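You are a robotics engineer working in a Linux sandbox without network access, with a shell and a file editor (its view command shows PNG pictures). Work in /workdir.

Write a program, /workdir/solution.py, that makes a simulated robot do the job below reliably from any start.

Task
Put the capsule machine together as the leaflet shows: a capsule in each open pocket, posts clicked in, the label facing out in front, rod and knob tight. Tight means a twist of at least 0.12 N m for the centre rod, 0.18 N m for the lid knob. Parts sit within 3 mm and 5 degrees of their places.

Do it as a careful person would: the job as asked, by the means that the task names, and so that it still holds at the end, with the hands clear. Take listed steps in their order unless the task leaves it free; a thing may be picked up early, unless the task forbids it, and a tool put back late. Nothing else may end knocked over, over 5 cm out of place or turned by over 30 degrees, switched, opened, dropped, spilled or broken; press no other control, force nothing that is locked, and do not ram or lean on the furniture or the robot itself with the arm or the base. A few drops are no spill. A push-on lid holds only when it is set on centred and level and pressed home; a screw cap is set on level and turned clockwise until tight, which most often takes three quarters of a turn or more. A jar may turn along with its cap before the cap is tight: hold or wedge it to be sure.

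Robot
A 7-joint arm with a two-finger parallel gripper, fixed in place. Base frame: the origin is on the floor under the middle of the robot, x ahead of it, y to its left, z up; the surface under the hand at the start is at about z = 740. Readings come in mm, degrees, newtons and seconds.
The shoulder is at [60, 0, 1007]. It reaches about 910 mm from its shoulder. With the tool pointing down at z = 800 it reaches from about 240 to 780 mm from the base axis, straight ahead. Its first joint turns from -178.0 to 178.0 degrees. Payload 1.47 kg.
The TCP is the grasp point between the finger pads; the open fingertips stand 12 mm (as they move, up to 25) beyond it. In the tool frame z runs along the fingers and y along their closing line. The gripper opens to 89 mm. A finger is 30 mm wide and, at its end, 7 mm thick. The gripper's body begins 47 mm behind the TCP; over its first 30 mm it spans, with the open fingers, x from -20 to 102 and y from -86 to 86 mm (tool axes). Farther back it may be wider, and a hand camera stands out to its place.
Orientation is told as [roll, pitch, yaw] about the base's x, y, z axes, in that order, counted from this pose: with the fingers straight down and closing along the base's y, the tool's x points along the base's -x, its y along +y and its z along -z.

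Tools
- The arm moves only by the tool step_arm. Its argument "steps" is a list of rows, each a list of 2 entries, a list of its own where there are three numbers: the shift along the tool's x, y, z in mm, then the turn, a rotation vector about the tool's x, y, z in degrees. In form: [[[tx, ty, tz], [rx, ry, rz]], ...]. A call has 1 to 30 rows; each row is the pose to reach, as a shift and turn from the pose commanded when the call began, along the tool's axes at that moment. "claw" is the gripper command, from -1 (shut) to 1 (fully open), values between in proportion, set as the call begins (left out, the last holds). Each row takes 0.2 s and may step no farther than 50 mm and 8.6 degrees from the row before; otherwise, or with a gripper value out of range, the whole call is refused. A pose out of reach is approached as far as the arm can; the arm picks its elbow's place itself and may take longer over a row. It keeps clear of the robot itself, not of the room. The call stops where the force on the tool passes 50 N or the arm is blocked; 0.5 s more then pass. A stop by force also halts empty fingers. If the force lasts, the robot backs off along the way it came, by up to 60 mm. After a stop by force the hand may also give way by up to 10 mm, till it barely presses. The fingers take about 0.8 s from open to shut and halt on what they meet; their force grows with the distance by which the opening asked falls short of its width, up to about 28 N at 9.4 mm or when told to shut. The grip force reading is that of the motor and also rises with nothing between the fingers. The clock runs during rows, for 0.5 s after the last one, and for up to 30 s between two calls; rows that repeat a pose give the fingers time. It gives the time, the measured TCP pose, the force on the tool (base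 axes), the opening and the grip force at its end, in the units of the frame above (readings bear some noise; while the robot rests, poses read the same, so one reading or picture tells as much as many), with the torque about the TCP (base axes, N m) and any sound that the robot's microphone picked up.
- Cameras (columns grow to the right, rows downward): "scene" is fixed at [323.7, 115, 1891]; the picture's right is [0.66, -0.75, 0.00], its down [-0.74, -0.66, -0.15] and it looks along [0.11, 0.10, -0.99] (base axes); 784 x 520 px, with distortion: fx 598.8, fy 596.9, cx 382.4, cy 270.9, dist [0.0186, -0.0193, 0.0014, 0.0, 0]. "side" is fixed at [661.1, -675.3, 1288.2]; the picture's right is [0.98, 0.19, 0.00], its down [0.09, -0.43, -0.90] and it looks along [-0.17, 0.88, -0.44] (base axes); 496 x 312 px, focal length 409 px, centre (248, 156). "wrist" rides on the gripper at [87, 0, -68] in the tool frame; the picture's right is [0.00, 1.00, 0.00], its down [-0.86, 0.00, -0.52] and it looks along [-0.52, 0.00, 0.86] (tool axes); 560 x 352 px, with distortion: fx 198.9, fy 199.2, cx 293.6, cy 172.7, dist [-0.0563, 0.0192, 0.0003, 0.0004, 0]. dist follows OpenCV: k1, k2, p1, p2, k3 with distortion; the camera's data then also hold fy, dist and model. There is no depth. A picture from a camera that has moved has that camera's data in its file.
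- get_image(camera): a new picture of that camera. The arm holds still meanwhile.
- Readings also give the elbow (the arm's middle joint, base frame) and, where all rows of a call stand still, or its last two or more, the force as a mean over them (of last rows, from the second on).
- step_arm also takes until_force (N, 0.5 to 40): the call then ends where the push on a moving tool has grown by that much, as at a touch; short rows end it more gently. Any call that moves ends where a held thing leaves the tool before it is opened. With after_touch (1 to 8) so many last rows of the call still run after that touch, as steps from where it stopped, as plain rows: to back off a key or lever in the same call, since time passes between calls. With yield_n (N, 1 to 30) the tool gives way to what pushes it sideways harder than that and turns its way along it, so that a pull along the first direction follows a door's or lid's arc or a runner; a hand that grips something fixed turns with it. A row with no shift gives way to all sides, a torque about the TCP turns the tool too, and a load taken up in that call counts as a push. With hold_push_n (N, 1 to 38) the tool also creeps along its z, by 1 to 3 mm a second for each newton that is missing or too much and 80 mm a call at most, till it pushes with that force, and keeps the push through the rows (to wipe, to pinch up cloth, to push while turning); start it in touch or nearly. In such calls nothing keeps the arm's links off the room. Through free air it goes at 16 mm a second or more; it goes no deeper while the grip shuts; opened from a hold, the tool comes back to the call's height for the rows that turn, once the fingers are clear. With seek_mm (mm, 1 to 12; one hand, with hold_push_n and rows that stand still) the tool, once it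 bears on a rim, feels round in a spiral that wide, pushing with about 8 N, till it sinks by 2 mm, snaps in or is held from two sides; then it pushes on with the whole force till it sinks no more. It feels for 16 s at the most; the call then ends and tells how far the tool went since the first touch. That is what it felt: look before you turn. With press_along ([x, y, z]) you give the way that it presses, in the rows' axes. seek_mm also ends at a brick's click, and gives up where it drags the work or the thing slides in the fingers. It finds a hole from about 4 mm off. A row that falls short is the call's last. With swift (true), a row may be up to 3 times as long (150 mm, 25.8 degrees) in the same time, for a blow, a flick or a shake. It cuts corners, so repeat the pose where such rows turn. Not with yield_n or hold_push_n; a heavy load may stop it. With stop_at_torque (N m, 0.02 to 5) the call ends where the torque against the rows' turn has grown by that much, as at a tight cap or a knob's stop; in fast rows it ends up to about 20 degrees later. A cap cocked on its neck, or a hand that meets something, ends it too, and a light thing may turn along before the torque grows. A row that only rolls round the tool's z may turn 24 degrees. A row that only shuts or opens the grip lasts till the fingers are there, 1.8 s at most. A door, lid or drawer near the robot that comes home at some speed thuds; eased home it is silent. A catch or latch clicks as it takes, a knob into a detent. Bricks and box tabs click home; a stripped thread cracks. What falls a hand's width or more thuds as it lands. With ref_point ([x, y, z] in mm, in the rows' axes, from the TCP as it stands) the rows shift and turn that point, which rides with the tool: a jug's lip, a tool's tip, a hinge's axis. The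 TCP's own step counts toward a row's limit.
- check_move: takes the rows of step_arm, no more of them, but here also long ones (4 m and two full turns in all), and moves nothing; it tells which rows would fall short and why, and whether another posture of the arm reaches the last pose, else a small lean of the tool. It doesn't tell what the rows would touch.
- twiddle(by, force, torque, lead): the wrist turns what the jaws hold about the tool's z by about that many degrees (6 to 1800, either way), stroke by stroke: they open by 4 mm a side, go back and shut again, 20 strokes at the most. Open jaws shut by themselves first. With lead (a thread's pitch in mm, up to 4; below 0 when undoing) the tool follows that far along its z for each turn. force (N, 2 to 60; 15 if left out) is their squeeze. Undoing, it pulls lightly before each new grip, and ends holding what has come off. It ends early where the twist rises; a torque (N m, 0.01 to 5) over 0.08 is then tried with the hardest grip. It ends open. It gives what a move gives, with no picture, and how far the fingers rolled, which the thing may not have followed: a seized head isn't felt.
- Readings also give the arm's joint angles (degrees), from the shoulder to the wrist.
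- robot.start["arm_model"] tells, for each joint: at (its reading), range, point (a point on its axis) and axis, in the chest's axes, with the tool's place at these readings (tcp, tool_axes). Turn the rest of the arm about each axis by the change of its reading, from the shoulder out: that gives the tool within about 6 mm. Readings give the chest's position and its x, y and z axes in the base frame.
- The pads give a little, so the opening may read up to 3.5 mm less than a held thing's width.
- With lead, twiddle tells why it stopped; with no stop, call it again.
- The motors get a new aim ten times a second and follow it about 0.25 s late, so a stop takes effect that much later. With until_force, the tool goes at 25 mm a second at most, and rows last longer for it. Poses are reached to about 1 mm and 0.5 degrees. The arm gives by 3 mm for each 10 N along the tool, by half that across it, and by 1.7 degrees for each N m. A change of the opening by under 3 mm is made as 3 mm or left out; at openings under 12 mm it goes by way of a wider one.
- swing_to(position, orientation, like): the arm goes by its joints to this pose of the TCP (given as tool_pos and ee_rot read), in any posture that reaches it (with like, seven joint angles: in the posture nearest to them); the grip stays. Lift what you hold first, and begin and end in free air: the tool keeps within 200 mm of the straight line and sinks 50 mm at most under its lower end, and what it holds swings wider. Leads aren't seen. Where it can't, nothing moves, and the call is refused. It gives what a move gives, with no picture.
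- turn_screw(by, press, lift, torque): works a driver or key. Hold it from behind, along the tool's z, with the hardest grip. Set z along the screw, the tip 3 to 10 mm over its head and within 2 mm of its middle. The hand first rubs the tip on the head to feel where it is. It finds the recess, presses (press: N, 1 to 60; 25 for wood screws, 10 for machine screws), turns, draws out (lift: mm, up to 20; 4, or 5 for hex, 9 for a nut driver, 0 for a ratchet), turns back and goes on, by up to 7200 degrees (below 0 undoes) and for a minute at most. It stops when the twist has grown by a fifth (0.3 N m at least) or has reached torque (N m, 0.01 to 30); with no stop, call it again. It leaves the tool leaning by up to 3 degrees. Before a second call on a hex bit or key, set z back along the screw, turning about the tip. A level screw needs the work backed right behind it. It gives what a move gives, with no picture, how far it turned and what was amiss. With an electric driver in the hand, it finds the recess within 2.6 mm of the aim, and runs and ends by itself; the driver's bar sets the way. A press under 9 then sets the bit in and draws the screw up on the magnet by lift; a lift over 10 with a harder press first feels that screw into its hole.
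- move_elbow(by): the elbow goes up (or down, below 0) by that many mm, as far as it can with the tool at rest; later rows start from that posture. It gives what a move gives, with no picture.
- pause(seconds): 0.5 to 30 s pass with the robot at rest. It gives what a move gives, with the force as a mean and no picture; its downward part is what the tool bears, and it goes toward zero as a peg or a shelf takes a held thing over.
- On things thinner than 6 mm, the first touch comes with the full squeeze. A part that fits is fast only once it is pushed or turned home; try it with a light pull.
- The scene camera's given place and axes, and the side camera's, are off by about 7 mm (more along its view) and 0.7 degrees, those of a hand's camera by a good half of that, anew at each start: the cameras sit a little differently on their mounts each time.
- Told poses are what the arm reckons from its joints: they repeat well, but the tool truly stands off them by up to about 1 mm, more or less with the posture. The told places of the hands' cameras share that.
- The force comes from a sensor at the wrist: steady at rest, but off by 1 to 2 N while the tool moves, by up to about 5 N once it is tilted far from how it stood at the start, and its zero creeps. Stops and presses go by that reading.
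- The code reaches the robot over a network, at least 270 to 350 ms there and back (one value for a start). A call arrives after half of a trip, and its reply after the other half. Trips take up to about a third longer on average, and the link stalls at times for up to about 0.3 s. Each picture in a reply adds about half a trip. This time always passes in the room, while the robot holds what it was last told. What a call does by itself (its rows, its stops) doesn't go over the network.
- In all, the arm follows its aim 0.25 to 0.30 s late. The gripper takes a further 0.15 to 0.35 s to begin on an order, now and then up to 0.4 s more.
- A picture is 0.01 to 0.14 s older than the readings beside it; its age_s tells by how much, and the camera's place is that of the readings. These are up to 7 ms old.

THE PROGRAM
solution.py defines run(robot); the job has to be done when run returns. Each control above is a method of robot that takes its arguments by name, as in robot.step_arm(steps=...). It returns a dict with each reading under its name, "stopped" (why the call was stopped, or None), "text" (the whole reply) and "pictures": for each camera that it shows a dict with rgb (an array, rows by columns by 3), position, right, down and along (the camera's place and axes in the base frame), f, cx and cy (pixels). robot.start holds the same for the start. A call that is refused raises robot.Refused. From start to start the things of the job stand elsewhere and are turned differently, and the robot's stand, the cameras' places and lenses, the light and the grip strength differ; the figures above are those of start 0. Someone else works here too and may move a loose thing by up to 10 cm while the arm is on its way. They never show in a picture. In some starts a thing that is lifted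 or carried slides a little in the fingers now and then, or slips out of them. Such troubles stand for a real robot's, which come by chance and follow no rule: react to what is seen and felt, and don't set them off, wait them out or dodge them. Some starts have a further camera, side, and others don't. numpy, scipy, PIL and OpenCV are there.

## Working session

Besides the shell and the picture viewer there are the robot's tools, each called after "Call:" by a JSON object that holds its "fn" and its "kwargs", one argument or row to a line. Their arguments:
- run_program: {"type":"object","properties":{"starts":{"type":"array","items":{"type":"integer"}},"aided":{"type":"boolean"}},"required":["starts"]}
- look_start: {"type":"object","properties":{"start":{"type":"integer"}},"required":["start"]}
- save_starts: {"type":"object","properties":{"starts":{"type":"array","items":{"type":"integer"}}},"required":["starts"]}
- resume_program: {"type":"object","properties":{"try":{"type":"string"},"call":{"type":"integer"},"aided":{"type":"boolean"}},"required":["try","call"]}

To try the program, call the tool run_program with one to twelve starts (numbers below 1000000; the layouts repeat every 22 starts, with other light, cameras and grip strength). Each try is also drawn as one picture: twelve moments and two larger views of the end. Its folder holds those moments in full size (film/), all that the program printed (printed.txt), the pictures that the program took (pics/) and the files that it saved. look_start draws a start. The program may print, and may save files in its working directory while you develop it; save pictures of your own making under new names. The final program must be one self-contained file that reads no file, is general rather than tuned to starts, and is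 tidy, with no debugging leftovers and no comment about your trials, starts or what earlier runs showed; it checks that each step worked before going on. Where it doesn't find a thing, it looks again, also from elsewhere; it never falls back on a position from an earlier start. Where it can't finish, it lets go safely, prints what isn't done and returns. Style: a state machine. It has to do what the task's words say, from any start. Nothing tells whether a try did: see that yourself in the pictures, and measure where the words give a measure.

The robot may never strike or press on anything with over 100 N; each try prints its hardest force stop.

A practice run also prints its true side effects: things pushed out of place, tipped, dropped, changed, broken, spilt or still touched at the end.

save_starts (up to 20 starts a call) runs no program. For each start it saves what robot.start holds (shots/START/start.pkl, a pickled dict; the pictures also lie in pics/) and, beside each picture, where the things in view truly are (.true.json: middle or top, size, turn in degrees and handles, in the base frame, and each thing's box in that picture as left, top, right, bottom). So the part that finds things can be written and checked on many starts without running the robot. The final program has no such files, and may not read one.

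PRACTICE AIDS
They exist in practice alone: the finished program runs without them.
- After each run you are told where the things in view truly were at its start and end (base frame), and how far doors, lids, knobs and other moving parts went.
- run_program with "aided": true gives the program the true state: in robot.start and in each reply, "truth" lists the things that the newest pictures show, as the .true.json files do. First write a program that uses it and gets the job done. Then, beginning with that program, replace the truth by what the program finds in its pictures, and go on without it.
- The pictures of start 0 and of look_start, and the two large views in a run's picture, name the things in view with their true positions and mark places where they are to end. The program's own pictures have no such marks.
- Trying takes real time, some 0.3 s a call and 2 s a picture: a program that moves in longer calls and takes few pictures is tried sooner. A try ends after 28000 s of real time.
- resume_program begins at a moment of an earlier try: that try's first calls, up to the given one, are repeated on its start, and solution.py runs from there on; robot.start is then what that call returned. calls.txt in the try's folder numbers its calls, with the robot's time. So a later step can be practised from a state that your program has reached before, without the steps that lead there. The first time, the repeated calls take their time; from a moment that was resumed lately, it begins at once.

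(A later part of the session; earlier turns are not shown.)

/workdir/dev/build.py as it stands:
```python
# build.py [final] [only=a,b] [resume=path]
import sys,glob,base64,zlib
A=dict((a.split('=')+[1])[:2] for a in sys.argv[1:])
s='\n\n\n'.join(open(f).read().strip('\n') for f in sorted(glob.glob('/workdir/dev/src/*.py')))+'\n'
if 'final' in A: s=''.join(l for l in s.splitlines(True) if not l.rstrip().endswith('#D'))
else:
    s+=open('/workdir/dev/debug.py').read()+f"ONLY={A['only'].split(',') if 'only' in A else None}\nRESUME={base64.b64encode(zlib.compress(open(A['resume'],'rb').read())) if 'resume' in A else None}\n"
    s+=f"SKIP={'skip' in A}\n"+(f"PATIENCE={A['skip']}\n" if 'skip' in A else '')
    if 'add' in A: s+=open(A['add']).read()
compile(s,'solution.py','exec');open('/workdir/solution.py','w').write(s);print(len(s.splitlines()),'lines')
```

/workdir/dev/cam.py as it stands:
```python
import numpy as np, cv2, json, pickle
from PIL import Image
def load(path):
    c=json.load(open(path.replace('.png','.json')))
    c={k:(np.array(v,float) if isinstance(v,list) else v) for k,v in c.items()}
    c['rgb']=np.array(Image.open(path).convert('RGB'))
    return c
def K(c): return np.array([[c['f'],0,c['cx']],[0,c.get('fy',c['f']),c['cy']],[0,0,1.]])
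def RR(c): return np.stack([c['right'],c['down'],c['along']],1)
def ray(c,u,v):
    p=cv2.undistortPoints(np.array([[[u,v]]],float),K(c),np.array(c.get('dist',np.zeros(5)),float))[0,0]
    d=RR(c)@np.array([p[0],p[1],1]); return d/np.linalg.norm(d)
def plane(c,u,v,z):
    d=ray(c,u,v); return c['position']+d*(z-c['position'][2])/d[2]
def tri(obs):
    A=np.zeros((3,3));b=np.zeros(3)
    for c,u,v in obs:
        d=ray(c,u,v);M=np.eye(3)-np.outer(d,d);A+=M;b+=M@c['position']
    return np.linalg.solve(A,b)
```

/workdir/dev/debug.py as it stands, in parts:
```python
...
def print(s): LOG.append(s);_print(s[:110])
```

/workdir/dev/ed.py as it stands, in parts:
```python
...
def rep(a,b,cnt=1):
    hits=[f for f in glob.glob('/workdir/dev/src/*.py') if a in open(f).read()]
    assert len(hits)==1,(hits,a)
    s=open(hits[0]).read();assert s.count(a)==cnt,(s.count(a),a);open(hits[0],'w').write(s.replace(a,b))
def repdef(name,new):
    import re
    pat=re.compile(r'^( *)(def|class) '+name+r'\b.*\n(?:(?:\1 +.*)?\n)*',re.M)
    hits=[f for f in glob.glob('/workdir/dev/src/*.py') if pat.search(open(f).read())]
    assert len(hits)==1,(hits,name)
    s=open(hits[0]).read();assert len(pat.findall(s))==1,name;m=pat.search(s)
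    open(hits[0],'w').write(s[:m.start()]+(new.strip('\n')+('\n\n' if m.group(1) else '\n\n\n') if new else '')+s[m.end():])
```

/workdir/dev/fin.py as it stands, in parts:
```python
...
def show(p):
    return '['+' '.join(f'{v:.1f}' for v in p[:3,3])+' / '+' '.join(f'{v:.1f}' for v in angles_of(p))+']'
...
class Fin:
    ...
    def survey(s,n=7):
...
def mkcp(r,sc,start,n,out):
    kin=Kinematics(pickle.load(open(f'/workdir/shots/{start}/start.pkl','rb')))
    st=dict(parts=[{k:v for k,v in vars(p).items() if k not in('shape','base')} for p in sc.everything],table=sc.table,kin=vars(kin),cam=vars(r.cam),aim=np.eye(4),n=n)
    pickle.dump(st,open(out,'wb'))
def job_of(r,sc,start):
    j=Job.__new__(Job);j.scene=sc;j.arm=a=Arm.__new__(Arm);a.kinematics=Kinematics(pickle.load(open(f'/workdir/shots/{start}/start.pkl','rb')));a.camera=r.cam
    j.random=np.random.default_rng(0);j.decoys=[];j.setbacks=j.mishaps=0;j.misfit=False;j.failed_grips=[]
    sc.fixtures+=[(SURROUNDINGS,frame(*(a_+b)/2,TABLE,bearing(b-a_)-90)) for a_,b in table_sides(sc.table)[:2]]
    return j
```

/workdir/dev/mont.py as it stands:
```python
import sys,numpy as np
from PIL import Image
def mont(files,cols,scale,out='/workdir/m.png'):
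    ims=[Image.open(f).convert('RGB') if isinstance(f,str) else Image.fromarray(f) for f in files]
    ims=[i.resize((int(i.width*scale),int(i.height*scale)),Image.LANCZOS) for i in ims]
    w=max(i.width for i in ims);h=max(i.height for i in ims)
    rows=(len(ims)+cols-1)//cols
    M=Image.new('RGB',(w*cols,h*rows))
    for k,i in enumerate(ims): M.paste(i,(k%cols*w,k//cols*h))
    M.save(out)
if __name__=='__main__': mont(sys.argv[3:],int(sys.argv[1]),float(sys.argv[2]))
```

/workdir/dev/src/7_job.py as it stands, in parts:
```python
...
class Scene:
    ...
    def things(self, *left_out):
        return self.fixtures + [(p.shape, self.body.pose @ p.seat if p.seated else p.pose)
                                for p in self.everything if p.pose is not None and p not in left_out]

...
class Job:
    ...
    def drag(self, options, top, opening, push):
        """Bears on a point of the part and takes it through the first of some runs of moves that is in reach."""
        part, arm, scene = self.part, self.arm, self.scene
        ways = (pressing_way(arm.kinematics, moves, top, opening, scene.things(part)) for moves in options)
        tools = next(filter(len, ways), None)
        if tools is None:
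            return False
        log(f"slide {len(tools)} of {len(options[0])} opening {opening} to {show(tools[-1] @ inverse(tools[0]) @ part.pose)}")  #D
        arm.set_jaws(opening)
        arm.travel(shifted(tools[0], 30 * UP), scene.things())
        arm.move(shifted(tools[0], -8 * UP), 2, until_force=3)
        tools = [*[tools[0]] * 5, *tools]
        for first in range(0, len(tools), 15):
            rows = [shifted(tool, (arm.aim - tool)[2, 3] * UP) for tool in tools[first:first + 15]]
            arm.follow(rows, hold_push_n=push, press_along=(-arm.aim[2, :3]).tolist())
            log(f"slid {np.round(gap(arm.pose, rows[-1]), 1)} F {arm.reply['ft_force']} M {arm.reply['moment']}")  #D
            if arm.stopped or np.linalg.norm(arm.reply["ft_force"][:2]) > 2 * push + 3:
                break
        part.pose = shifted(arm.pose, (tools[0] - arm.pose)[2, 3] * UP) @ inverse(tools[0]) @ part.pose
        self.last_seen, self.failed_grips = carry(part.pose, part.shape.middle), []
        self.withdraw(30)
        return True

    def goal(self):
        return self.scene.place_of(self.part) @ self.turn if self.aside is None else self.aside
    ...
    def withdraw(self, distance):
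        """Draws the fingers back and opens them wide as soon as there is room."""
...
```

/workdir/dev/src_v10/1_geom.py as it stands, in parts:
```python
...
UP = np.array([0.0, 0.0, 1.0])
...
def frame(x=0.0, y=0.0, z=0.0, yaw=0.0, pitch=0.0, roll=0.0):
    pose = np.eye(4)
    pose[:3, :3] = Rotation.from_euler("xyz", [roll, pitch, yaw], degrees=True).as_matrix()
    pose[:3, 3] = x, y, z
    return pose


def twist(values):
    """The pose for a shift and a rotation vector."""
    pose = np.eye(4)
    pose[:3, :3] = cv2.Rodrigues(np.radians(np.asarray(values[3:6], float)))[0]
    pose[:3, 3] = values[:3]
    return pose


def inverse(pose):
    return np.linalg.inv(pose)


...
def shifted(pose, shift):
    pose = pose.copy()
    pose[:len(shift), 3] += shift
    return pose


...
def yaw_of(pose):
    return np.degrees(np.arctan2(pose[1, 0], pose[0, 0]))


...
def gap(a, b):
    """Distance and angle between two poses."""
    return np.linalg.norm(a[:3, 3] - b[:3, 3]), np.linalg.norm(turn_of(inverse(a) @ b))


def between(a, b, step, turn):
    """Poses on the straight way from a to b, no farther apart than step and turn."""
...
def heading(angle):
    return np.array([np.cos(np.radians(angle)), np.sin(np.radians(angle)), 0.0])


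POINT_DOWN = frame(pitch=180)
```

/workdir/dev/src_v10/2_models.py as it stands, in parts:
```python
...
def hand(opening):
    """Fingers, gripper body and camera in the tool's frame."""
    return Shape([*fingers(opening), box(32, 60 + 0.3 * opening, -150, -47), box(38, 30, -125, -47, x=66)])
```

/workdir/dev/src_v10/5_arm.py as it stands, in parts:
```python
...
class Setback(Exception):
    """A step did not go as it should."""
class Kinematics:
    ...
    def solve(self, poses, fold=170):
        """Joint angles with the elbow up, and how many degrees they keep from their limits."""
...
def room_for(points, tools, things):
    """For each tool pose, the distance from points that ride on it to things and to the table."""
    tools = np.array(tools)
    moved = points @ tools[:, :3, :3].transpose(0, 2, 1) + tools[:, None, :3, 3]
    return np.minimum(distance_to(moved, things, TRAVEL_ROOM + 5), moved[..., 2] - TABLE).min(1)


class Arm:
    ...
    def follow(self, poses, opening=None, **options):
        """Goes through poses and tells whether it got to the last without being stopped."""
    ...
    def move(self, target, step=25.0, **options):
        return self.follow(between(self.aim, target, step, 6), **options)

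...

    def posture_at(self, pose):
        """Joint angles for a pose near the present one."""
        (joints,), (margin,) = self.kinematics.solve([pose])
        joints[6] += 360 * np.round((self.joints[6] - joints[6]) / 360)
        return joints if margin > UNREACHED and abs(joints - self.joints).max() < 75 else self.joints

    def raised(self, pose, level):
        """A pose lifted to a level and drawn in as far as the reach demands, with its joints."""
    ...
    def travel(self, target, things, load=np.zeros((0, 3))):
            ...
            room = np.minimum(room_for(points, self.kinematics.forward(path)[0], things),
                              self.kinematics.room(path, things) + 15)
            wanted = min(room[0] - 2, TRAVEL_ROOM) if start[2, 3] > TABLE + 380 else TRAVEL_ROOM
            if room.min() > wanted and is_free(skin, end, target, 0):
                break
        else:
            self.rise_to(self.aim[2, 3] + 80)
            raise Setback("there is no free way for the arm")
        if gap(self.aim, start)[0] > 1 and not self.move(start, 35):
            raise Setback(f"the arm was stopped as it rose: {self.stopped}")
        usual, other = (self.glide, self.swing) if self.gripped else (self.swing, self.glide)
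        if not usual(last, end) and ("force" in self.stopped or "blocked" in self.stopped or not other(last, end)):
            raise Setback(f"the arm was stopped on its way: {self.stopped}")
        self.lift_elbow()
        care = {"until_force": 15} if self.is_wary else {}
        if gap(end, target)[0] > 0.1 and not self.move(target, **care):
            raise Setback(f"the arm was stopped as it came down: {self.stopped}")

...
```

```bash
cd /workdir/dev && cat ed.py && python3 - <<'E'
from ed import *
rep('''    def posture_at(self, pose):''','''    def ease(self, things, load=np.zeros((0, 3))):
        """Tips and shifts the hand bit by bit, away from things and from the joints' limits."""
        points, way = np.vstack([hand(self.opening).skin, load]), [self.aim]
        steps = [twist(values * [15, 15, 15, 5, 5, 5]) for values in (np.zeros(6), *np.eye(6), *-np.eye(6))]
        for _ in range(15):
            pivot = frame(*way[-1][:3, 3])
            poses = pivot @ steps @ inverse(pivot) @ way[-1]
            joints, margins = self.kinematics.solve(poses)
            room = np.minimum(room_for(points, poses, things), self.kinematics.room(joints, things))
            best = np.argmax(np.minimum(margins, 15) + 2 * np.minimum(room, 15))
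            if best == 0:
                break
            way.append(poses[best])
        self.follow(way[1:], until_force=10)

    def posture_at(self, pose):''')
rep('''        if gap(self.aim, start)[0] > 1 and not self.move(start, 35):
            raise Setback(f"the arm was stopped as it rose: {self.stopped}")
''','''        if gap(self.aim, start)[0] > 1 and not self.move(start, 35):
            reason = self.stopped or "it is at the end of its reach"
            self.ease(things, load)
            raise Setback(f"the arm was stopped as it rose: {reason}")
''')
rep('''        self.withdraw(30)
        return True
''','''        self.withdraw(30)
        arm.ease(scene.things())
        return True
''')
E
ls /workdir/shots | head -80 | tr '\n' ' '
```

```text
import glob
def rep(a,b,cnt=1):
    hits=[f for f in glob.glob('/workdir/dev/src/*.py') if a in open(f).read()]
    assert len(hits)==1,(hits,a)
    s=open(hits[0]).read();assert s.count(a)==cnt,(s.count(a),a);open(hits[0],'w').write(s.replace(a,b))
def repdef(name,new):
    import re
    pat=re.compile(r'^( *)(def|class) '+name+r'\b.*\n(?:(?:\1 +.*)?\n)*',re.M)
    hits=[f for f in glob.glob('/workdir/dev/src/*.py') if pat.search(open(f).read())]
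    assert len(hits)==1,(hits,name)
    s=open(hits[0]).read();assert len(pat.findall(s))==1,name;m=pat.search(s)
    open(hits[0],'w').write(s[:m.start()]+(new.strip('\n')+('\n\n' if m.group(1) else '\n\n\n') if new else '')+s[m.end():])
0 1 10 11 12 13 14 15 16 17 174 177 18 184 19 2 20 21 22 23 24 25 26 27 28 29 3 30 31 32 33 34 35 36 37 38 39 4 5 6 7 8 9 
```

Call:
{"fn": "save_starts", "kwargs": {
  "starts": [189,197]
}}

```text
shots/189: start.pkl, pics/000_scene.true.json, pics/000_wrist.true.json, pics/000_side.true.json
shots/197: start.pkl, pics/000_scene.true.json, pics/000_wrist.true.json, pics/000_side.true.json
```

```bash
cd /workdir/dev && cat > g1.py <<'E'
from fin import *
r=Fin('041_start189')
print(r.calls[:14])
sc=r.survey()
P={p.name:p for p in sc.parts}
for p in sc.parts[:15]: p.seated=p.done=True
print([p.name for p in sc.parts[15:]])
part=P['plain pane 2'];part.pose=None
j=job_of(r,sc,189);j.part=part
a=j.arm;a.opening=88.8
a.aim=frame(274.2,-157.4,801.7,120.5,44.8,0.5)@POINT_DOWN
print(a.kinematics.limits.T)
def fol(way,**k):
    js,ms=a.kinematics.solve(way)
    for w,q,m in zip(way,js,ms): print(show(w@POINT_DOWN),q.round(),m.round(1))
a.follow=fol
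fol([a.aim])
t=time.time();a.ease(sc.things());print(time.time()-t)
sc.fixtures=sc.fixtures[:1]
mkcp(r,sc,189,545,'cp189.pkl')
E
python3 g1.py
```

```text
[0, 5, 7, 9, 11, 13, 15, 17, 19, 28, 35, 39, 49, 59]
body [501.1 -152.2 740.0 / 0.0 0.0 -176.0] 0.8513248282630029
['plain pane 2', 'plain pane 3', 'lid', 'lid knob']
[[-175. -116. -175.   -3. -175.  -95. -175.]
 [ 175.  118.  175.  181.  175.  178.  175.]]
[274.2 -157.4 801.7 / 0.5 44.8 120.5] [ -30.  -29.    0.  181. -121.   24.  145.] -13.4
[274.2 -172.4 801.7 / 0.5 44.8 120.5] [ -34.  -26.    0.  179. -129.   23.  149.] -11.0
[274.2 -172.4 801.7 / -2.8 40.4 118.2] [ -40.  -25.    0.  176. -133.   15.  151.] -8.3
[274.2 -172.4 801.7 / -5.8 36.0 116.4] [ -44.  -22.    0.  173. -138.    9.  154.] -5.0
[274.2 -172.4 801.7 / -8.4 31.5 115.0] [ -47.  -19.    0.  169. -145.    3.  161.] -1.4
[289.2 -172.4 801.7 / -8.4 31.5 115.0] [ -45.  -17.    0.  168. -139.    4.  157.] -0.2
[289.2 -172.4 786.7 / -8.4 31.5 115.0] [ -42.  -13.    0.  167. -146.    7.  166.] 1.3
[304.2 -172.4 786.7 / -8.4 31.5 115.0] [ -40.  -11.    0.  165. -142.    8.  163.] 3.1
[319.2 -172.4 786.7 / -8.4 31.5 115.0] [ -38.   -9.    0.  163. -137.    9.  160.] 4.7
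[334.2 -172.4 786.7 / -8.4 31.5 115.0] [ -37.   -7.    0.  161. -133.    9.  158.] 5.3
0.1527235507965088
```

```bash
cd /workdir/dev && python3 - <<'E'
from ed import *
repdef('ease','''    def ease(self, things, load=np.zeros((0, 3))):
        """Raises the hand bit by bit, tipping and shifting it away from things and from the joints' limits."""
        points, way = np.vstack([hand(self.opening).skin, load]), [self.aim]
        steps = [twist([*shift, *turn]) for turn in (np.zeros(3), *(5 * heading(k) for k in range(0, 360, 90)))
                 for shift in (15 * UP, *(15 * heading(k) for k in range(0, 360, 90)))]
        for _ in range(16):
            pivot = frame(*way[-1][:3, 3])
            poses = pivot @ steps @ inverse(pivot) @ way[-1]
            joints, margins = self.kinematics.solve(poses)
            room = np.minimum(room_for(points, poses, things), self.kinematics.room(joints, things))
            best = np.argmax(np.minimum(margins, 12) + 2 * np.minimum(room, 25))
            way.append(poses[best])
            if margins[best] > 12:
                break
        self.follow(way[1:], until_force=10)
''')
E
cat >> g1.py <<'E'
print()
def fol2(way,**k):
    global W;W=way
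a.follow=fol2;a.ease(sc.things());fol([shifted(W[-1],h*UP) for h in range(0,400,50)])
for lv in (900,1000,1090): print(show(a.raised(W[-1],lv)[0]@POINT_DOWN))
E
python3 g1.py
```

```text
[0, 5, 7, 9, 11, 13, 15, 17, 19, 28, 35, 39, 49, 59]
body [501.1 -152.2 740.0 / 0.0 0.0 -176.0] 0.8513248282630029
['plain pane 2', 'plain pane 3', 'lid', 'lid knob']
[[-175. -116. -175.   -3. -175.  -95. -175.]
 [ 175.  118.  175.  181.  175.  178.  175.]]
[274.2 -157.4 801.7 / 0.5 44.8 120.5] [ -30.  -29.    0.  181. -121.   24.  145.] -13.4
[274.2 -172.4 801.7 / -2.8 40.4 118.2] [ -40.  -25.    0.  176. -133.   15.  151.] -8.3
[274.2 -187.4 801.7 / -5.8 36.0 116.4] [ -46.  -19.    0.  170. -145.    8.  159.] -2.2
[274.2 -202.4 801.7 / -5.8 36.0 116.4] [ -47.  -17.    0.  168. -151.    8.  164.] 0.5
[274.2 -217.4 801.7 / -5.8 36.0 116.4] [ -49.  -14.    0.  165. -156.    8.  169.] 3.1
[289.2 -217.4 801.7 / -5.8 36.0 116.4] [ -47.  -12.    0.  163. -151.    8.  165.] 4.4
[304.2 -217.4 801.7 / -5.8 36.0 116.4] [ -45.  -10.    0.  162. -146.    9.  161.] 5.2
[319.2 -217.4 801.7 / -5.8 36.0 116.4] [ -43.   -8.    0.  160. -141.   10.  158.] 5.9
[319.2 -232.4 801.7 / -2.8 40.4 118.2] [ -42.   -8.    0.  161. -142.   16.  158.] 6.9
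[319.2 -247.4 801.7 / 2.8 37.9 121.8] [ -45.   -6.    0.  159. -131.   14.  142.] 9.4
[334.2 -247.4 801.7 / -2.8 40.4 118.2] [ -43.   -4.    0.  157. -142.   16.  158.] 11.0
[319.2 -247.4 801.7 / 2.8 37.9 121.8] [ -45.   -6.    0.  159. -131.   14.  142.] 9.4
[334.2 -247.4 801.7 / -2.8 40.4 118.2] [ -43.   -4.    0.  157. -142.   16.  158.] 11.0
[319.2 -247.4 801.7 / 2.8 37.9 121.8] [ -45.   -6.    0.  159. -131.   14.  142.] 9.4
[334.2 -247.4 801.7 / -2.8 40.4 118.2] [ -43.   -4.    0.  157. -142.   16.  158.] 11.0
[319.2 -247.4 801.7 / 2.8 37.9 121.8] [ -45.   -6.    0.  159. -131.   14.  142.] 9.4
[334.2 -247.4 801.7 / -2.8 40.4 118.2] [ -43.   -4.    0.  157. -142.   16.  158.] 11.0
0.36992335319519043

[334.2 -247.4 801.7 / -2.8 40.4 118.2] [ -43.   -4.    0.  157. -142.   16.  158.] 11.0
[334.2 -247.4 851.7 / -2.8 40.4 118.2] [ -48.  -15.    0.  159. -123.    8.  134.] 3.6
[334.2 -247.4 901.7 / -2.8 40.4 118.2] [-51. -29.   0. 167. -78.   4.  86.] 0.5
[334.2 -247.4 951.7 / -2.8 40.4 118.2] [-43. -41.   0. 170. -40.  14.  53.] -4.7
[334.2 -247.4 1001.7 / -2.8 40.4 118.2] [-39. -47.   0. 165. -28.  25.  43.] -11.2
[334.2 -247.4 1051.7 / -2.8 40.4 118.2] [-37. -50.   0. 159. -23.  35.  38.] -14.1
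[334.2 -247.4 1101.7 / -2.8 40.4 118.2] [-36. -51.   0. 151. -20.  43.  35.] -14.7
[334.2 -247.4 1151.7 / -2.8 40.4 118.2] [-35. -49.   0. 143. -19.  50.  33.] -13.5
[334.2 -247.4 900.0 / -2.8 40.4 118.2]
[363.9 -274.2 1000.0 / -2.8 40.4 118.2]Traceback (most recent call last):
  File "/workdir/dev/g1.py", line 25, in <module>
    for lv in (900,1000,1090): print(show(a.raised(W[-1],lv)[0]@POINT_DOWN))
                                          ~~~~~~~~~~~~~~~~~~^^^
TypeError: 'NoneType' object is not subscriptable
```

```bash
cd /workdir/dev && python3 - <<'E'
from ed import *
repdef('ease','''    def rise_aslant(self, things, load=np.zeros((0, 3))):
        """Rises, shifts and sets the hand upright in the way that keeps clearest of things and the joints' limits."""
        points = np.vstack([hand(self.opening).skin, load])
        upright = frame(*self.aim[:3, 3], yaw_of(self.aim @ POINT_DOWN)) @ POINT_DOWN

        def worth(end):
            way = between(self.aim, end, 20, 6)
            joints, margins = self.kinematics.solve(way)
            room = min(room_for(points, way, things).min(), self.kinematics.room(joints, things).min())
            return np.minimum(margins, 20).mean() + min(margins[-1], 20) + 10 * min(room, 15)

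        shifts = [np.zeros(3), *(reach * heading(k) for reach in (50, 100) for k in range(0, 360, 45))]
        self.move(max((shifted(pose, 120 * UP + shift) for pose in (self.aim, *between(self.aim, upright, 1, 15))
                       for shift in shifts), key=worth), until_force=10)
''')
rep('self.ease(things, load)','self.rise_aslant(things, load)')
rep('arm.ease(scene.things())','arm.rise_aslant(scene.things())')
E
sed -i 's/a.ease/a.rise_aslant/g' g1.py; python3 g1.py
```

```text
[0, 5, 7, 9, 11, 13, 15, 17, 19, 28, 35, 39, 49, 59]
body [501.1 -152.2 740.0 / 0.0 0.0 -176.0] 0.8513248282630029
['plain pane 2', 'plain pane 3', 'lid', 'lid knob']
[[-175. -116. -175.   -3. -175.  -95. -175.]
 [ 175.  118.  175.  181.  175.  178.  175.]]
[274.2 -157.4 801.7 / 0.5 44.8 120.5] [ -30.  -29.    0.  181. -121.   24.  145.] -13.4
[284.3 -167.5 818.8 / 0.4 40.5 120.5] [ -38.  -31.    0.  178. -113.   15.  130.] -10.4
[294.4 -177.6 836.0 / 0.4 36.3 120.5] [-44. -33.   0. 178. -91.  10. 103.] -9.8
[304.5 -187.7 853.1 / 0.3 32.0 120.5] [-41. -35.   0. 178. -57.  12.  72.] -10.2
[314.6 -197.8 870.3 / 0.3 27.7 120.4] [-37. -35.   0. 174. -35.  18.  54.] -6.4
[324.7 -207.9 887.4 / 0.2 23.5 120.4] [-36. -33.   0. 169. -23.  25.  43.] -0.6
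[334.8 -218.0 904.6 / 0.2 19.2 120.4] [-36. -30.   0. 162. -15.  32.  36.] 5.7
[344.9 -228.1 921.7 / 0.2 14.9 120.5] [-36. -27.   0. 155. -10.  39.  30.] 9.3
0.6706228256225586

[344.9 -228.1 921.7 / 0.2 14.9 120.5] [-36. -27.   0. 155. -10.  39.  30.] 9.3
[344.9 -228.1 971.7 / 0.2 14.9 120.5] [-36. -31.   0. 149.  -8.  49.  29.] 5.0
[344.9 -228.1 1021.7 / 0.2 14.9 120.5] [-35. -33.   0. 142.  -7.  58.  27.] 2.8
[344.9 -228.1 1071.7 / 0.2 14.9 120.5] [-35. -34.   0. 134.  -7.  66.  27.] 2.4
[344.9 -228.1 1121.7 / 0.2 14.9 120.5] [-35. -33.   0. 125.  -7.  74.  26.] 3.5
[344.9 -228.1 1171.7 / 0.2 14.9 120.5] [-35. -30.   0. 115.  -6.  81.  25.] 5.8
[344.9 -228.1 1221.7 / 0.2 14.9 120.5] [-34. -27.   0. 104.  -6.  89.  25.] 9.3
[344.9 -228.1 1271.7 / 0.2 14.9 120.5] [-34. -22.   0.  91.  -7.  97.  24.] 14.2
[344.9 -228.1 921.7 / 0.2 14.9 120.5]
[344.9 -228.1 1000.0 / 0.2 14.9 120.5]
[344.9 -228.1 1090.0 / 0.2 14.9 120.5]
```

```bash
cd /workdir/dev && python3 - <<'E'
from ed import *
repdef('rise_aslant','''    def rise_aslant(self, things, load=np.zeros((0, 3))):
        """Rises, shifts and sets the hand upright in the way that keeps clearest of things and the joints' limits."""
        points = np.vstack([hand(self.opening).skin, load])
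        upright = frame(*self.aim[:3, 3], yaw_of(self.aim @ POINT_DOWN)) @ POINT_DOWN
        shifts = [np.zeros(3), *(reach * heading(k) for reach in (50, 100) for k in range(0, 360, 45))]
        best = -np.inf, []
        for pose, shift, rise in itertools.product([self.aim, *between(self.aim, upright, 1, 15)], shifts, (10, 100)):
            corner = shifted(pose, shift + rise * UP)
            way = between(self.aim, corner, 20, 6) + between(corner, shifted(pose, shift + 120 * UP), 20, 6)
            joints, margins = self.kinematics.solve(way)
            room = min(room_for(points, way, things).min(), self.kinematics.room(joints, things).min())
            worth = np.minimum(margins, 8).mean() + 0.5 * min(margins[-1], 8) + 10 * min(room, 15)
            best = (worth, way) if worth > best[0] else best
        self.follow(best[1], until_force=10)
''')
E
python3 g1.py
```

```text
[0, 5, 7, 9, 11, 13, 15, 17, 19, 28, 35, 39, 49, 59]
body [501.1 -152.2 740.0 / 0.0 0.0 -176.0] 0.8513248282630029
['plain pane 2', 'plain pane 3', 'lid', 'lid knob']
[[-175. -116. -175.   -3. -175.  -95. -175.]
 [ 175.  118.  175.  181.  175.  178.  175.]]
[274.2 -157.4 801.7 / 0.5 44.8 120.5] [ -30.  -29.    0.  181. -121.   24.  145.] -13.4
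[274.2 -174.1 803.4 / 0.4 39.8 120.5] [ -40.  -25.    0.  177. -126.   16.  142.] -8.5
[274.2 -190.7 805.0 / 0.4 34.8 120.5] [ -48.  -21.    0.  172. -125.    9.  135.] -3.6
[274.2 -207.4 806.7 / 0.3 29.9 120.4] [ -55.  -17.    0.  168. -115.    3.  119.] -1.4
[274.2 -224.1 808.4 / 0.3 24.9 120.4] [-60. -17.   0. 172. -77.   0.  76.] -4.0
[274.2 -240.7 810.0 / 0.2 19.9 120.4] [-53. -17.   0. 173. -30.   5.  36.] -5.0
[274.2 -257.4 811.7 / 0.2 14.9 120.5] [-51. -14.   0. 168. -11.  12.  19.] 0.0
[274.2 -257.4 830.0 / 0.2 14.9 120.5] [-50. -19.   0. 167.  -9.  17.  17.] 0.5
[274.2 -257.4 848.4 / 0.2 14.9 120.5] [-50. -23.   0. 167.  -7.  22.  16.] 1.4
[274.2 -257.4 866.7 / 0.2 14.9 120.5] [-49. -27.   0. 165.  -6.  27.  15.] 2.5
[274.2 -257.4 885.0 / 0.2 14.9 120.5] [-49. -30.   0. 164.  -5.  31.  15.] 3.9
[274.2 -257.4 903.4 / 0.2 14.9 120.5] [-49. -33.   0. 162.  -5.  36.  14.] 3.3
[274.2 -257.4 921.7 / 0.2 14.9 120.5] [-49. -35.   0. 161.  -5.  40.  14.] 1.1
1.5275070667266846

[274.2 -257.4 921.7 / 0.2 14.9 120.5] [-49. -35.   0. 161.  -5.  40.  14.] 1.1
[274.2 -257.4 971.7 / 0.2 14.9 120.5] [-49. -39.   0. 154.  -4.  50.  13.] -3.1
[274.2 -257.4 1021.7 / 0.2 14.9 120.5] [-48. -41.   0. 147.  -4.  59.  13.] -4.8
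[274.2 -257.4 1071.7 / 0.2 14.9 120.5] [-48. -41.   0. 139.  -3.  67.  12.] -4.7
[274.2 -257.4 1121.7 / 0.2 14.9 120.5] [-48. -39.   0. 130.  -3.  75.  12.] -3.2
[274.2 -257.4 1171.7 / 0.2 14.9 120.5] [-48. -37.   0. 120.  -3.  82.  12.] -0.5
[274.2 -257.4 1221.7 / 0.2 14.9 120.5] [-48. -33.   0. 109.  -3.  90.  11.] 3.3
[274.2 -257.4 1271.7 / 0.2 14.9 120.5] [-48. -28.   0.  96.  -3.  97.  11.] 8.3
[274.2 -257.4 921.7 / 0.2 14.9 120.5]
[287.0 -272.8 1000.0 / 0.2 14.9 120.5]
[287.0 -272.8 1090.0 / 0.2 14.9 120.5]
```

```bash
cd /workdir/dev && python3 - <<'E'
from ed import *
rep('0.5 * min(margins[-1], 8) + 10','min(margins[-1], 12) + 10')
E
python3 g1.py | head -20; cd .. && python3 dev/build.py resume=dev/cp189.pkl
```

```text
[0, 5, 7, 9, 11, 13, 15, 17, 19, 28, 35, 39, 49, 59]
body [501.1 -152.2 740.0 / 0.0 0.0 -176.0] 0.8513248282630029
['plain pane 2', 'plain pane 3', 'lid', 'lid knob']
[[-175. -116. -175.   -3. -175.  -95. -175.]
 [ 175.  118.  175.  181.  175.  178.  175.]]
[274.2 -157.4 801.7 / 0.5 44.8 120.5] [ -30.  -29.    0.  181. -121.   24.  145.] -13.4
[274.2 -174.1 803.4 / 0.4 39.8 120.5] [ -40.  -25.    0.  177. -126.   16.  142.] -8.5
[274.2 -190.7 805.0 / 0.4 34.8 120.5] [ -48.  -21.    0.  172. -125.    9.  135.] -3.6
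[274.2 -207.4 806.7 / 0.3 29.9 120.4] [ -55.  -17.    0.  168. -115.    3.  119.] -1.4
[274.2 -224.1 808.4 / 0.3 24.9 120.4] [-60. -17.   0. 172. -77.   0.  76.] -4.0
[274.2 -240.7 810.0 / 0.2 19.9 120.4] [-53. -17.   0. 173. -30.   5.  36.] -5.0
[274.2 -257.4 811.7 / 0.2 14.9 120.5] [-51. -14.   0. 168. -11.  12.  19.] 0.0
[274.2 -257.4 830.0 / 0.2 14.9 120.5] [-50. -19.   0. 167.  -9.  17.  17.] 0.5
[274.2 -257.4 848.4 / 0.2 14.9 120.5] [-50. -23.   0. 167.  -7.  22.  16.] 1.4
[274.2 -257.4 866.7 / 0.2 14.9 120.5] [-49. -27.   0. 165.  -6.  27.  15.] 2.5
[274.2 -257.4 885.0 / 0.2 14.9 120.5] [-49. -30.   0. 164.  -5.  31.  15.] 3.9
[274.2 -257.4 903.4 / 0.2 14.9 120.5] [-49. -33.   0. 162.  -5.  36.  14.] 3.3
[274.2 -257.4 921.7 / 0.2 14.9 120.5] [-49. -35.   0. 161.  -5.  40.  14.] 1.1
1.5733752250671387

2614 lines
```

Call:
{"fn": "resume_program", "kwargs": {
  "try": "041_start189",
  "call": 545
}}

```text
start 189: the program ran to its end; ended at 2035 s after 253 calls; force stops 0; side effects: none; picture: runs/044_start189/film.png
truly, at the start (base frame, mm): machine body middle [500.0, -149.0, 790.0], turned -176.0 degrees; coin drawer middle [304.0, -182.0, 777.0], turned 76.0 degrees; coin mechanism middle [381.0, -282.0, 769.0], turned 9.0 degrees; deck plate middle [561.0, 28.0, 754.0], turned -95.0 degrees; capsule wheel middle [364.0, 21.0, 755.0], turned -98.0 degrees; brush plate middle [566.0, -265.0, 755.0], turned -95.0 degrees; toy capsule middle [266.0, -439.0, 756.0], turned -174.0 degrees; toy capsule middle [389.0, -516.0, 756.0], turned -87.0 degrees; toy capsule middle [296.0, -378.0, 756.0], turned -85.0 degrees; plain pane middle [540.0, 285.0, 797.0], turned 13.0 degrees; plain pane middle [549.0, 248.0, 797.0], turned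 13.0 degrees; plain pane middle [557.0, 211.0, 797.0], turned 13.0 degrees; front pane middle [565.0, 174.0, 797.0], turned 13.0 degrees; machine lid middle [549.0, -588.0, 753.0], turned -169.0 degrees; corner post middle [424.0, 255.0, 806.0], turned -77.0 degrees; corner post middle [436.0, 201.0, 806.0], turned -77.0 degrees
truly, at the end (base frame, mm): machine body middle [500.0, -149.0, 790.0], turned -176.0 degrees; coin mechanism middle [525.0, -72.0, 811.0], turned -176.0 degrees; deck plate middle [500.0, -152.0, 848.0], turned -176.0 degrees; capsule wheel middle [500.0, -153.0, 854.0], turned -86.0 degrees; brush plate middle [462.0, -155.0, 858.0], turned -176.0 degrees; toy capsule middle [535.0, -150.0, 855.0], turned -109.0 degrees; toy capsule middle [501.0, -189.0, 855.0], turned -82.0 degrees; plain pane middle [571.0, -146.0, 889.0], turned -86.0 degrees; plain pane middle [505.0, -223.0, 889.0], turned -176.0 degrees; plain pane middle [430.0, -157.0, 889.0], turned -86.0 degrees; front pane middle [496.0, -81.0, 889.0], turned -176.0 degrees; machine lid middle [501.0, -151.0, 946.0], turned -176.0 degrees; corner post middle [434.0, -228.0, 884.0], turned -86.0 degrees; corner post middle [424.0, -86.0, 884.0], turned 4.0 degrees; corner post middle [576.0, -218.0, 884.0], turned -86.0 degrees; corner post middle [566.0, -76.0, 884.0], turned -86.0 degrees
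plain pane 2: the arm was stopped as it rose: it is at the end of its reach
plain pane 2: it lies flat and was slid along
plain pane 2: it slipped out of the fingers
plain pane 2: it lies flat and was slid along
plain pane 2: it does not show in its place
lid knob: tight at 0.26 N m
The capsule machine is assembled.
END calls 798 clock 2035 cpu 48
```

```bash
cd /workdir && python3 dev/build.py final && python3 dev/names.py; cat runs/044_start189/log.txt | cut -c1-200 | head -70; cat dev/mont.py; cd dev; python3 - <<'E'
from fin import *
r=Fin('041_start197');print(r.calls[:150])
E
```

```text
2506 lines
unused globals ['run']
long lines []
547@1347 === plain pane 2
549@1360 SETBACK
plain pane 2: the arm was stopped as it rose: it is at the end of its reach
555@1367 machine q 0.66 [0.1 0.4 0.0 / 0.0 0.0 0.0]
555@1367 search 0.30 0.97 [300.5 -126.6 741.5 / 90.0 0.0 -22.7]
563@1392 confirm 0.95 [263.7 -218.6 743.7 / 89.7 0.2 157.3]
563@1392 slide 6 of 6 opening 88.8 to [219.3 -233.7 743.7 / 89.7 0.2 157.3]
567@1406 slid [2.2 0.6] F [1.3, 0.1, 6.6] M [0.19, -0.14, 0.0]
570@1419 SETBACK
plain pane 2: it lies flat and was slid along
576@1428 machine q 0.63 [0.3 0.6 0.0 / 0.0 0.0 0.0]
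586@1450 search 0.93 [219.0 -233.7 742.6 / 88.9 -0.3 157.1]
586@1450 confirm 0.70 [257.9 -142.5 741.5 / 90.0 -0.0 -23.0]
586@1450 plan grip [0.0 -0.0 99.5 / 0.0 -0.0 180.0] pinch [ 0. 13.] 
594@1480 raised play 20 F [-1.7, -1.2, 0.1]
595@1483 grip w 3.6 F [-1.4, -0.6, 1.2] miss [47.8  0.9 -0.1]
596@1485 lifted F [-1.5, -0.9, -0.2]
601@1510   ! step_arm heard: thud | stopped in row 7: the held thing left the tool; the commanded pose is now the measured one
601@1510 SETBACK
plain pane 2: it slipped out of the fingers
602@1512   ! step_arm mean force: [-1.51, -0.68, 0.37] | heard: thud
612@1526 machine q 0.58 [0.3 0.7 0.0 / 0.0 0.0 -0.0]
619@1542 search 0.56 0.94 [421.6 331.8 743.8 / 89.8 0.3 -134.5]
625@1566 confirm 0.98 [421.8 331.5 743.7 / 89.9 0.3 -134.5]
625@1566 slide 16 of 16 opening 88.8 to [277.9 312.4 743.7 / 89.9 0.3 -134.5]
629@1585 slid [2.8 0.3] F [0.7, -0.6, 5.9] M [0.05, -0.14, 0.0]
630@1588 slid [1.6 0.2] F [0.7, -1.2, 4.9] M [0.1, -0.22, 0.03]
633@1596 SETBACK
plain pane 2: it lies flat and was slid along
639@1605 machine q 0.67 [0.3 0.7 0.0 / 0.0 0.0 -0.0]
646@1620 search 0.86 [276.0 310.8 741.5 / 90.0 0.0 -134.4]
646@1620 confirm 0.93 [205.2 380.0 743.1 / -89.4 0.5 -134.4]
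646@1620 plan grip [-0.0 0.0 99.5 / 0.0 -0.0 0.0] pinch [ 0. 13.] 
652@1644 raised play 30 F [-1.1, -0.7, -0.2]
653@1647 grip w 4.0 F [-0.5, -1.3, 1.5] miss [-48.1   0.2  -0.3]
654@1648 lifted F [-1.3, -1.1, -0.2]
660@1666 settled 15.2 fit [0.0 0.0 0.0 / 0.0 0.0 0.0]
670@1691 inhand q -0.00 [0.0 -0.0 0.0 / -0.0 0.0 0.0] slid q -0.03 [0.0 -0.0 0.0 / -0.0 0.0 0.0] w 2.8
670@1691 body q 0.74 machine body [-0.6 0.3 0.0 / 0.0 0.0 0.6]
673@1703 sunk [-0.4 -0.4 0.2 / -0.1 0.0 -0.3] F [-1.3, -0.5, 0.8] M [0.11, -0.09, 0.02]
677@1708 body q 0.86 machine body [0.6 -0.1 0.0 / 0.0 0.0 -0.7]
677@1708 placed q 0.60 [0.9 -0.3 0.0 / 0.0 0.0 -0.0]
677@1708 SETBACK
plain pane 2: it does not show in its place
685@1720 machine q 0.51 [0.0 0.5 0.0 / 0.0 0.0 0.1]
691@1733 body q 0.69 machine body [0.1 -0.1 0.0 / 0.0 0.0 0.3]
691@1733 placed q 0.92 [-0.9 0.1 0.0 / 0.0 0.0 0.2]
695@1744 top 0.3 F [-1.3, -0.6, 0.9] lean 0
697@1748 === plain pane 3
697@1748 plan grip [-0.0 0.0 99.5 / 0.0 -0.0 0.0] pinch [ 0. 13.] 
703@1758 body q 0.98 rack [0.1 0.6 0.0 / 0.0 0.0 -0.0]
703@1758 close q 0.88 change [-1.3 2.5 0.2 / 1.3 0.0 -0.2] at [541.7 287.8 748.0 / -3.6 0.0 -167.4]
709@1769 grip w 2.8 F [-1.5, -0.2, 0.2] miss [0.1 0.7 0.6]
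710@1771 lifted F [-1.5, -0.7, -0.7]
714@1780 inhand q -0.00 [0.0 0.0 0.0 / 0.0 0.0 0.0] slid q -0.09 [0.0 0.0 -1.2 / 0.0 0.0 0.0] w 2.8
714@1780 body q 0.68 machine body [-0.3 -0.2 0.0 / 0.0 0.0 -0.0]
717@1791 sunk [0.2 0.1 5.7 / 0.1 -0.4 0.2] F [-1.4, -1.2, 0.5] M [0.17, -0.17, 0.04]
721@1796 body q 0.87 machine body [-0.5 -0.3 0.0 / 0.0 0.0 -0.0]
721@1796 placed q 0.99 [1.0 0.6 0.0 / 0.0 0.0 -0.2]
724@1803 top 0.5 F [-1.6, -0.9, 0.7] lean 0
726@1807 === lid
726@1807 plan grip [0.2 -0.5 41.2 / 0.0 20.0 108.0] pinch [-7. 18.] 
730@1814 close q 1.00 change [-0.3 0.8 0.0 / 0.0 0.0 0.0] at [549.8 -588.8 740.0 / 0.0 0.0 11.3]
734@1823 grip w 38.0 F [-1.9, -0.2, 0.6] miss [ 0.6 -0.   0.2]
735@1824 lifted F [-1.5, -0.6, -2.2]
739@1834 inhand q 0.85 [-0.2 0.3 -0.1 / 0.2 -0.1 -0.0] slid q 0.79 [-0.1 0.2 -0.2 / 0.2 -0.0 -0.0] w 38.0
741@1842 sunk [0.3 -0.2 0.3 / 0.1 0.0 0.1] F [-1.5, -0.8, -1.7] M [0.08, -0.2, 0.12]
745@1848 placed q 0.97 [-0.7 0.2 0.0 / 0.0 0.0 -0.1]
745@1848 === lid knob
751@1862 tip q 0.75 [0.7 0.3 -1.1 / 0.0 0.0 0.0]
import sys,numpy as np
from PIL import Image
def mont(files,cols,scale,out='/workdir/m.png'):
    ims=[Image.open(f).convert('RGB') if isinstance(f,str) else Image.fromarray(f) for f in files]
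    ims=[i.resize((int(i.width*scale),int(i.height*scale)),Image.LANCZOS) for i in ims]
    w=max(i.width for i in ims);h=max(i.height for i in ims)
    rows=(len(ims)+cols-1)//cols
    M=Image.new('RGB',(w*cols,h*rows))
    for k,i in enumerate(ims): M.paste(i,(k%cols*w,k//cols*h))
    M.save(out)
if __name__=='__main__': mont(sys.argv[3:],int(sys.argv[1]),float(sys.argv[2]))
[0, 5, 7, 9, 11, 13, 15, 17, 19, 28, 57, 64, 67, 78, 80, 82, 85, 87, 89, 91, 94, 96, 98, 100, 102, 104, 106, 108, 112, 114, 116, 120, 122, 124, 126, 128, 130, 132, 135, 137, 139, 141, 143, 146, 148, 150, 152, 155, 157, 159, 164, 176, 185, 187, 189, 192, 194, 196, 201, 203, 205, 207, 209, 211, 213, 215, 217, 219, 221, 231, 240, 242, 244, 247, 249, 251, 253, 255, 264, 271, 273, 275, 278, 280, 282, 284, 286, 300, 302, 304, 307, 309, 311, 313, 315, 317, 319, 321, 323, 325, 327, 329, 331, 333, 335, 338, 342, 353, 362, 364, 366, 369, 371, 373, 375, 377, 388, 395, 397, 399, 402, 404, 406, 408, 417, 419, 421, 424, 426, 428, 430, 432, 434, 436, 445, 451, 454, 463, 483, 486, 499, 501, 503, 505, 510, 512, 517, 528, 534, 537]
```

```bash
cd /workdir/dev; python3 - <<'E'
from fin import *
r=Fin('041_start197')
mont([r.files[r.calls.index(c)] for c in (80,87,96,108,135,152,192,221,249,282,315,335)],3,0.9)
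E
```

```text
(no output)
```

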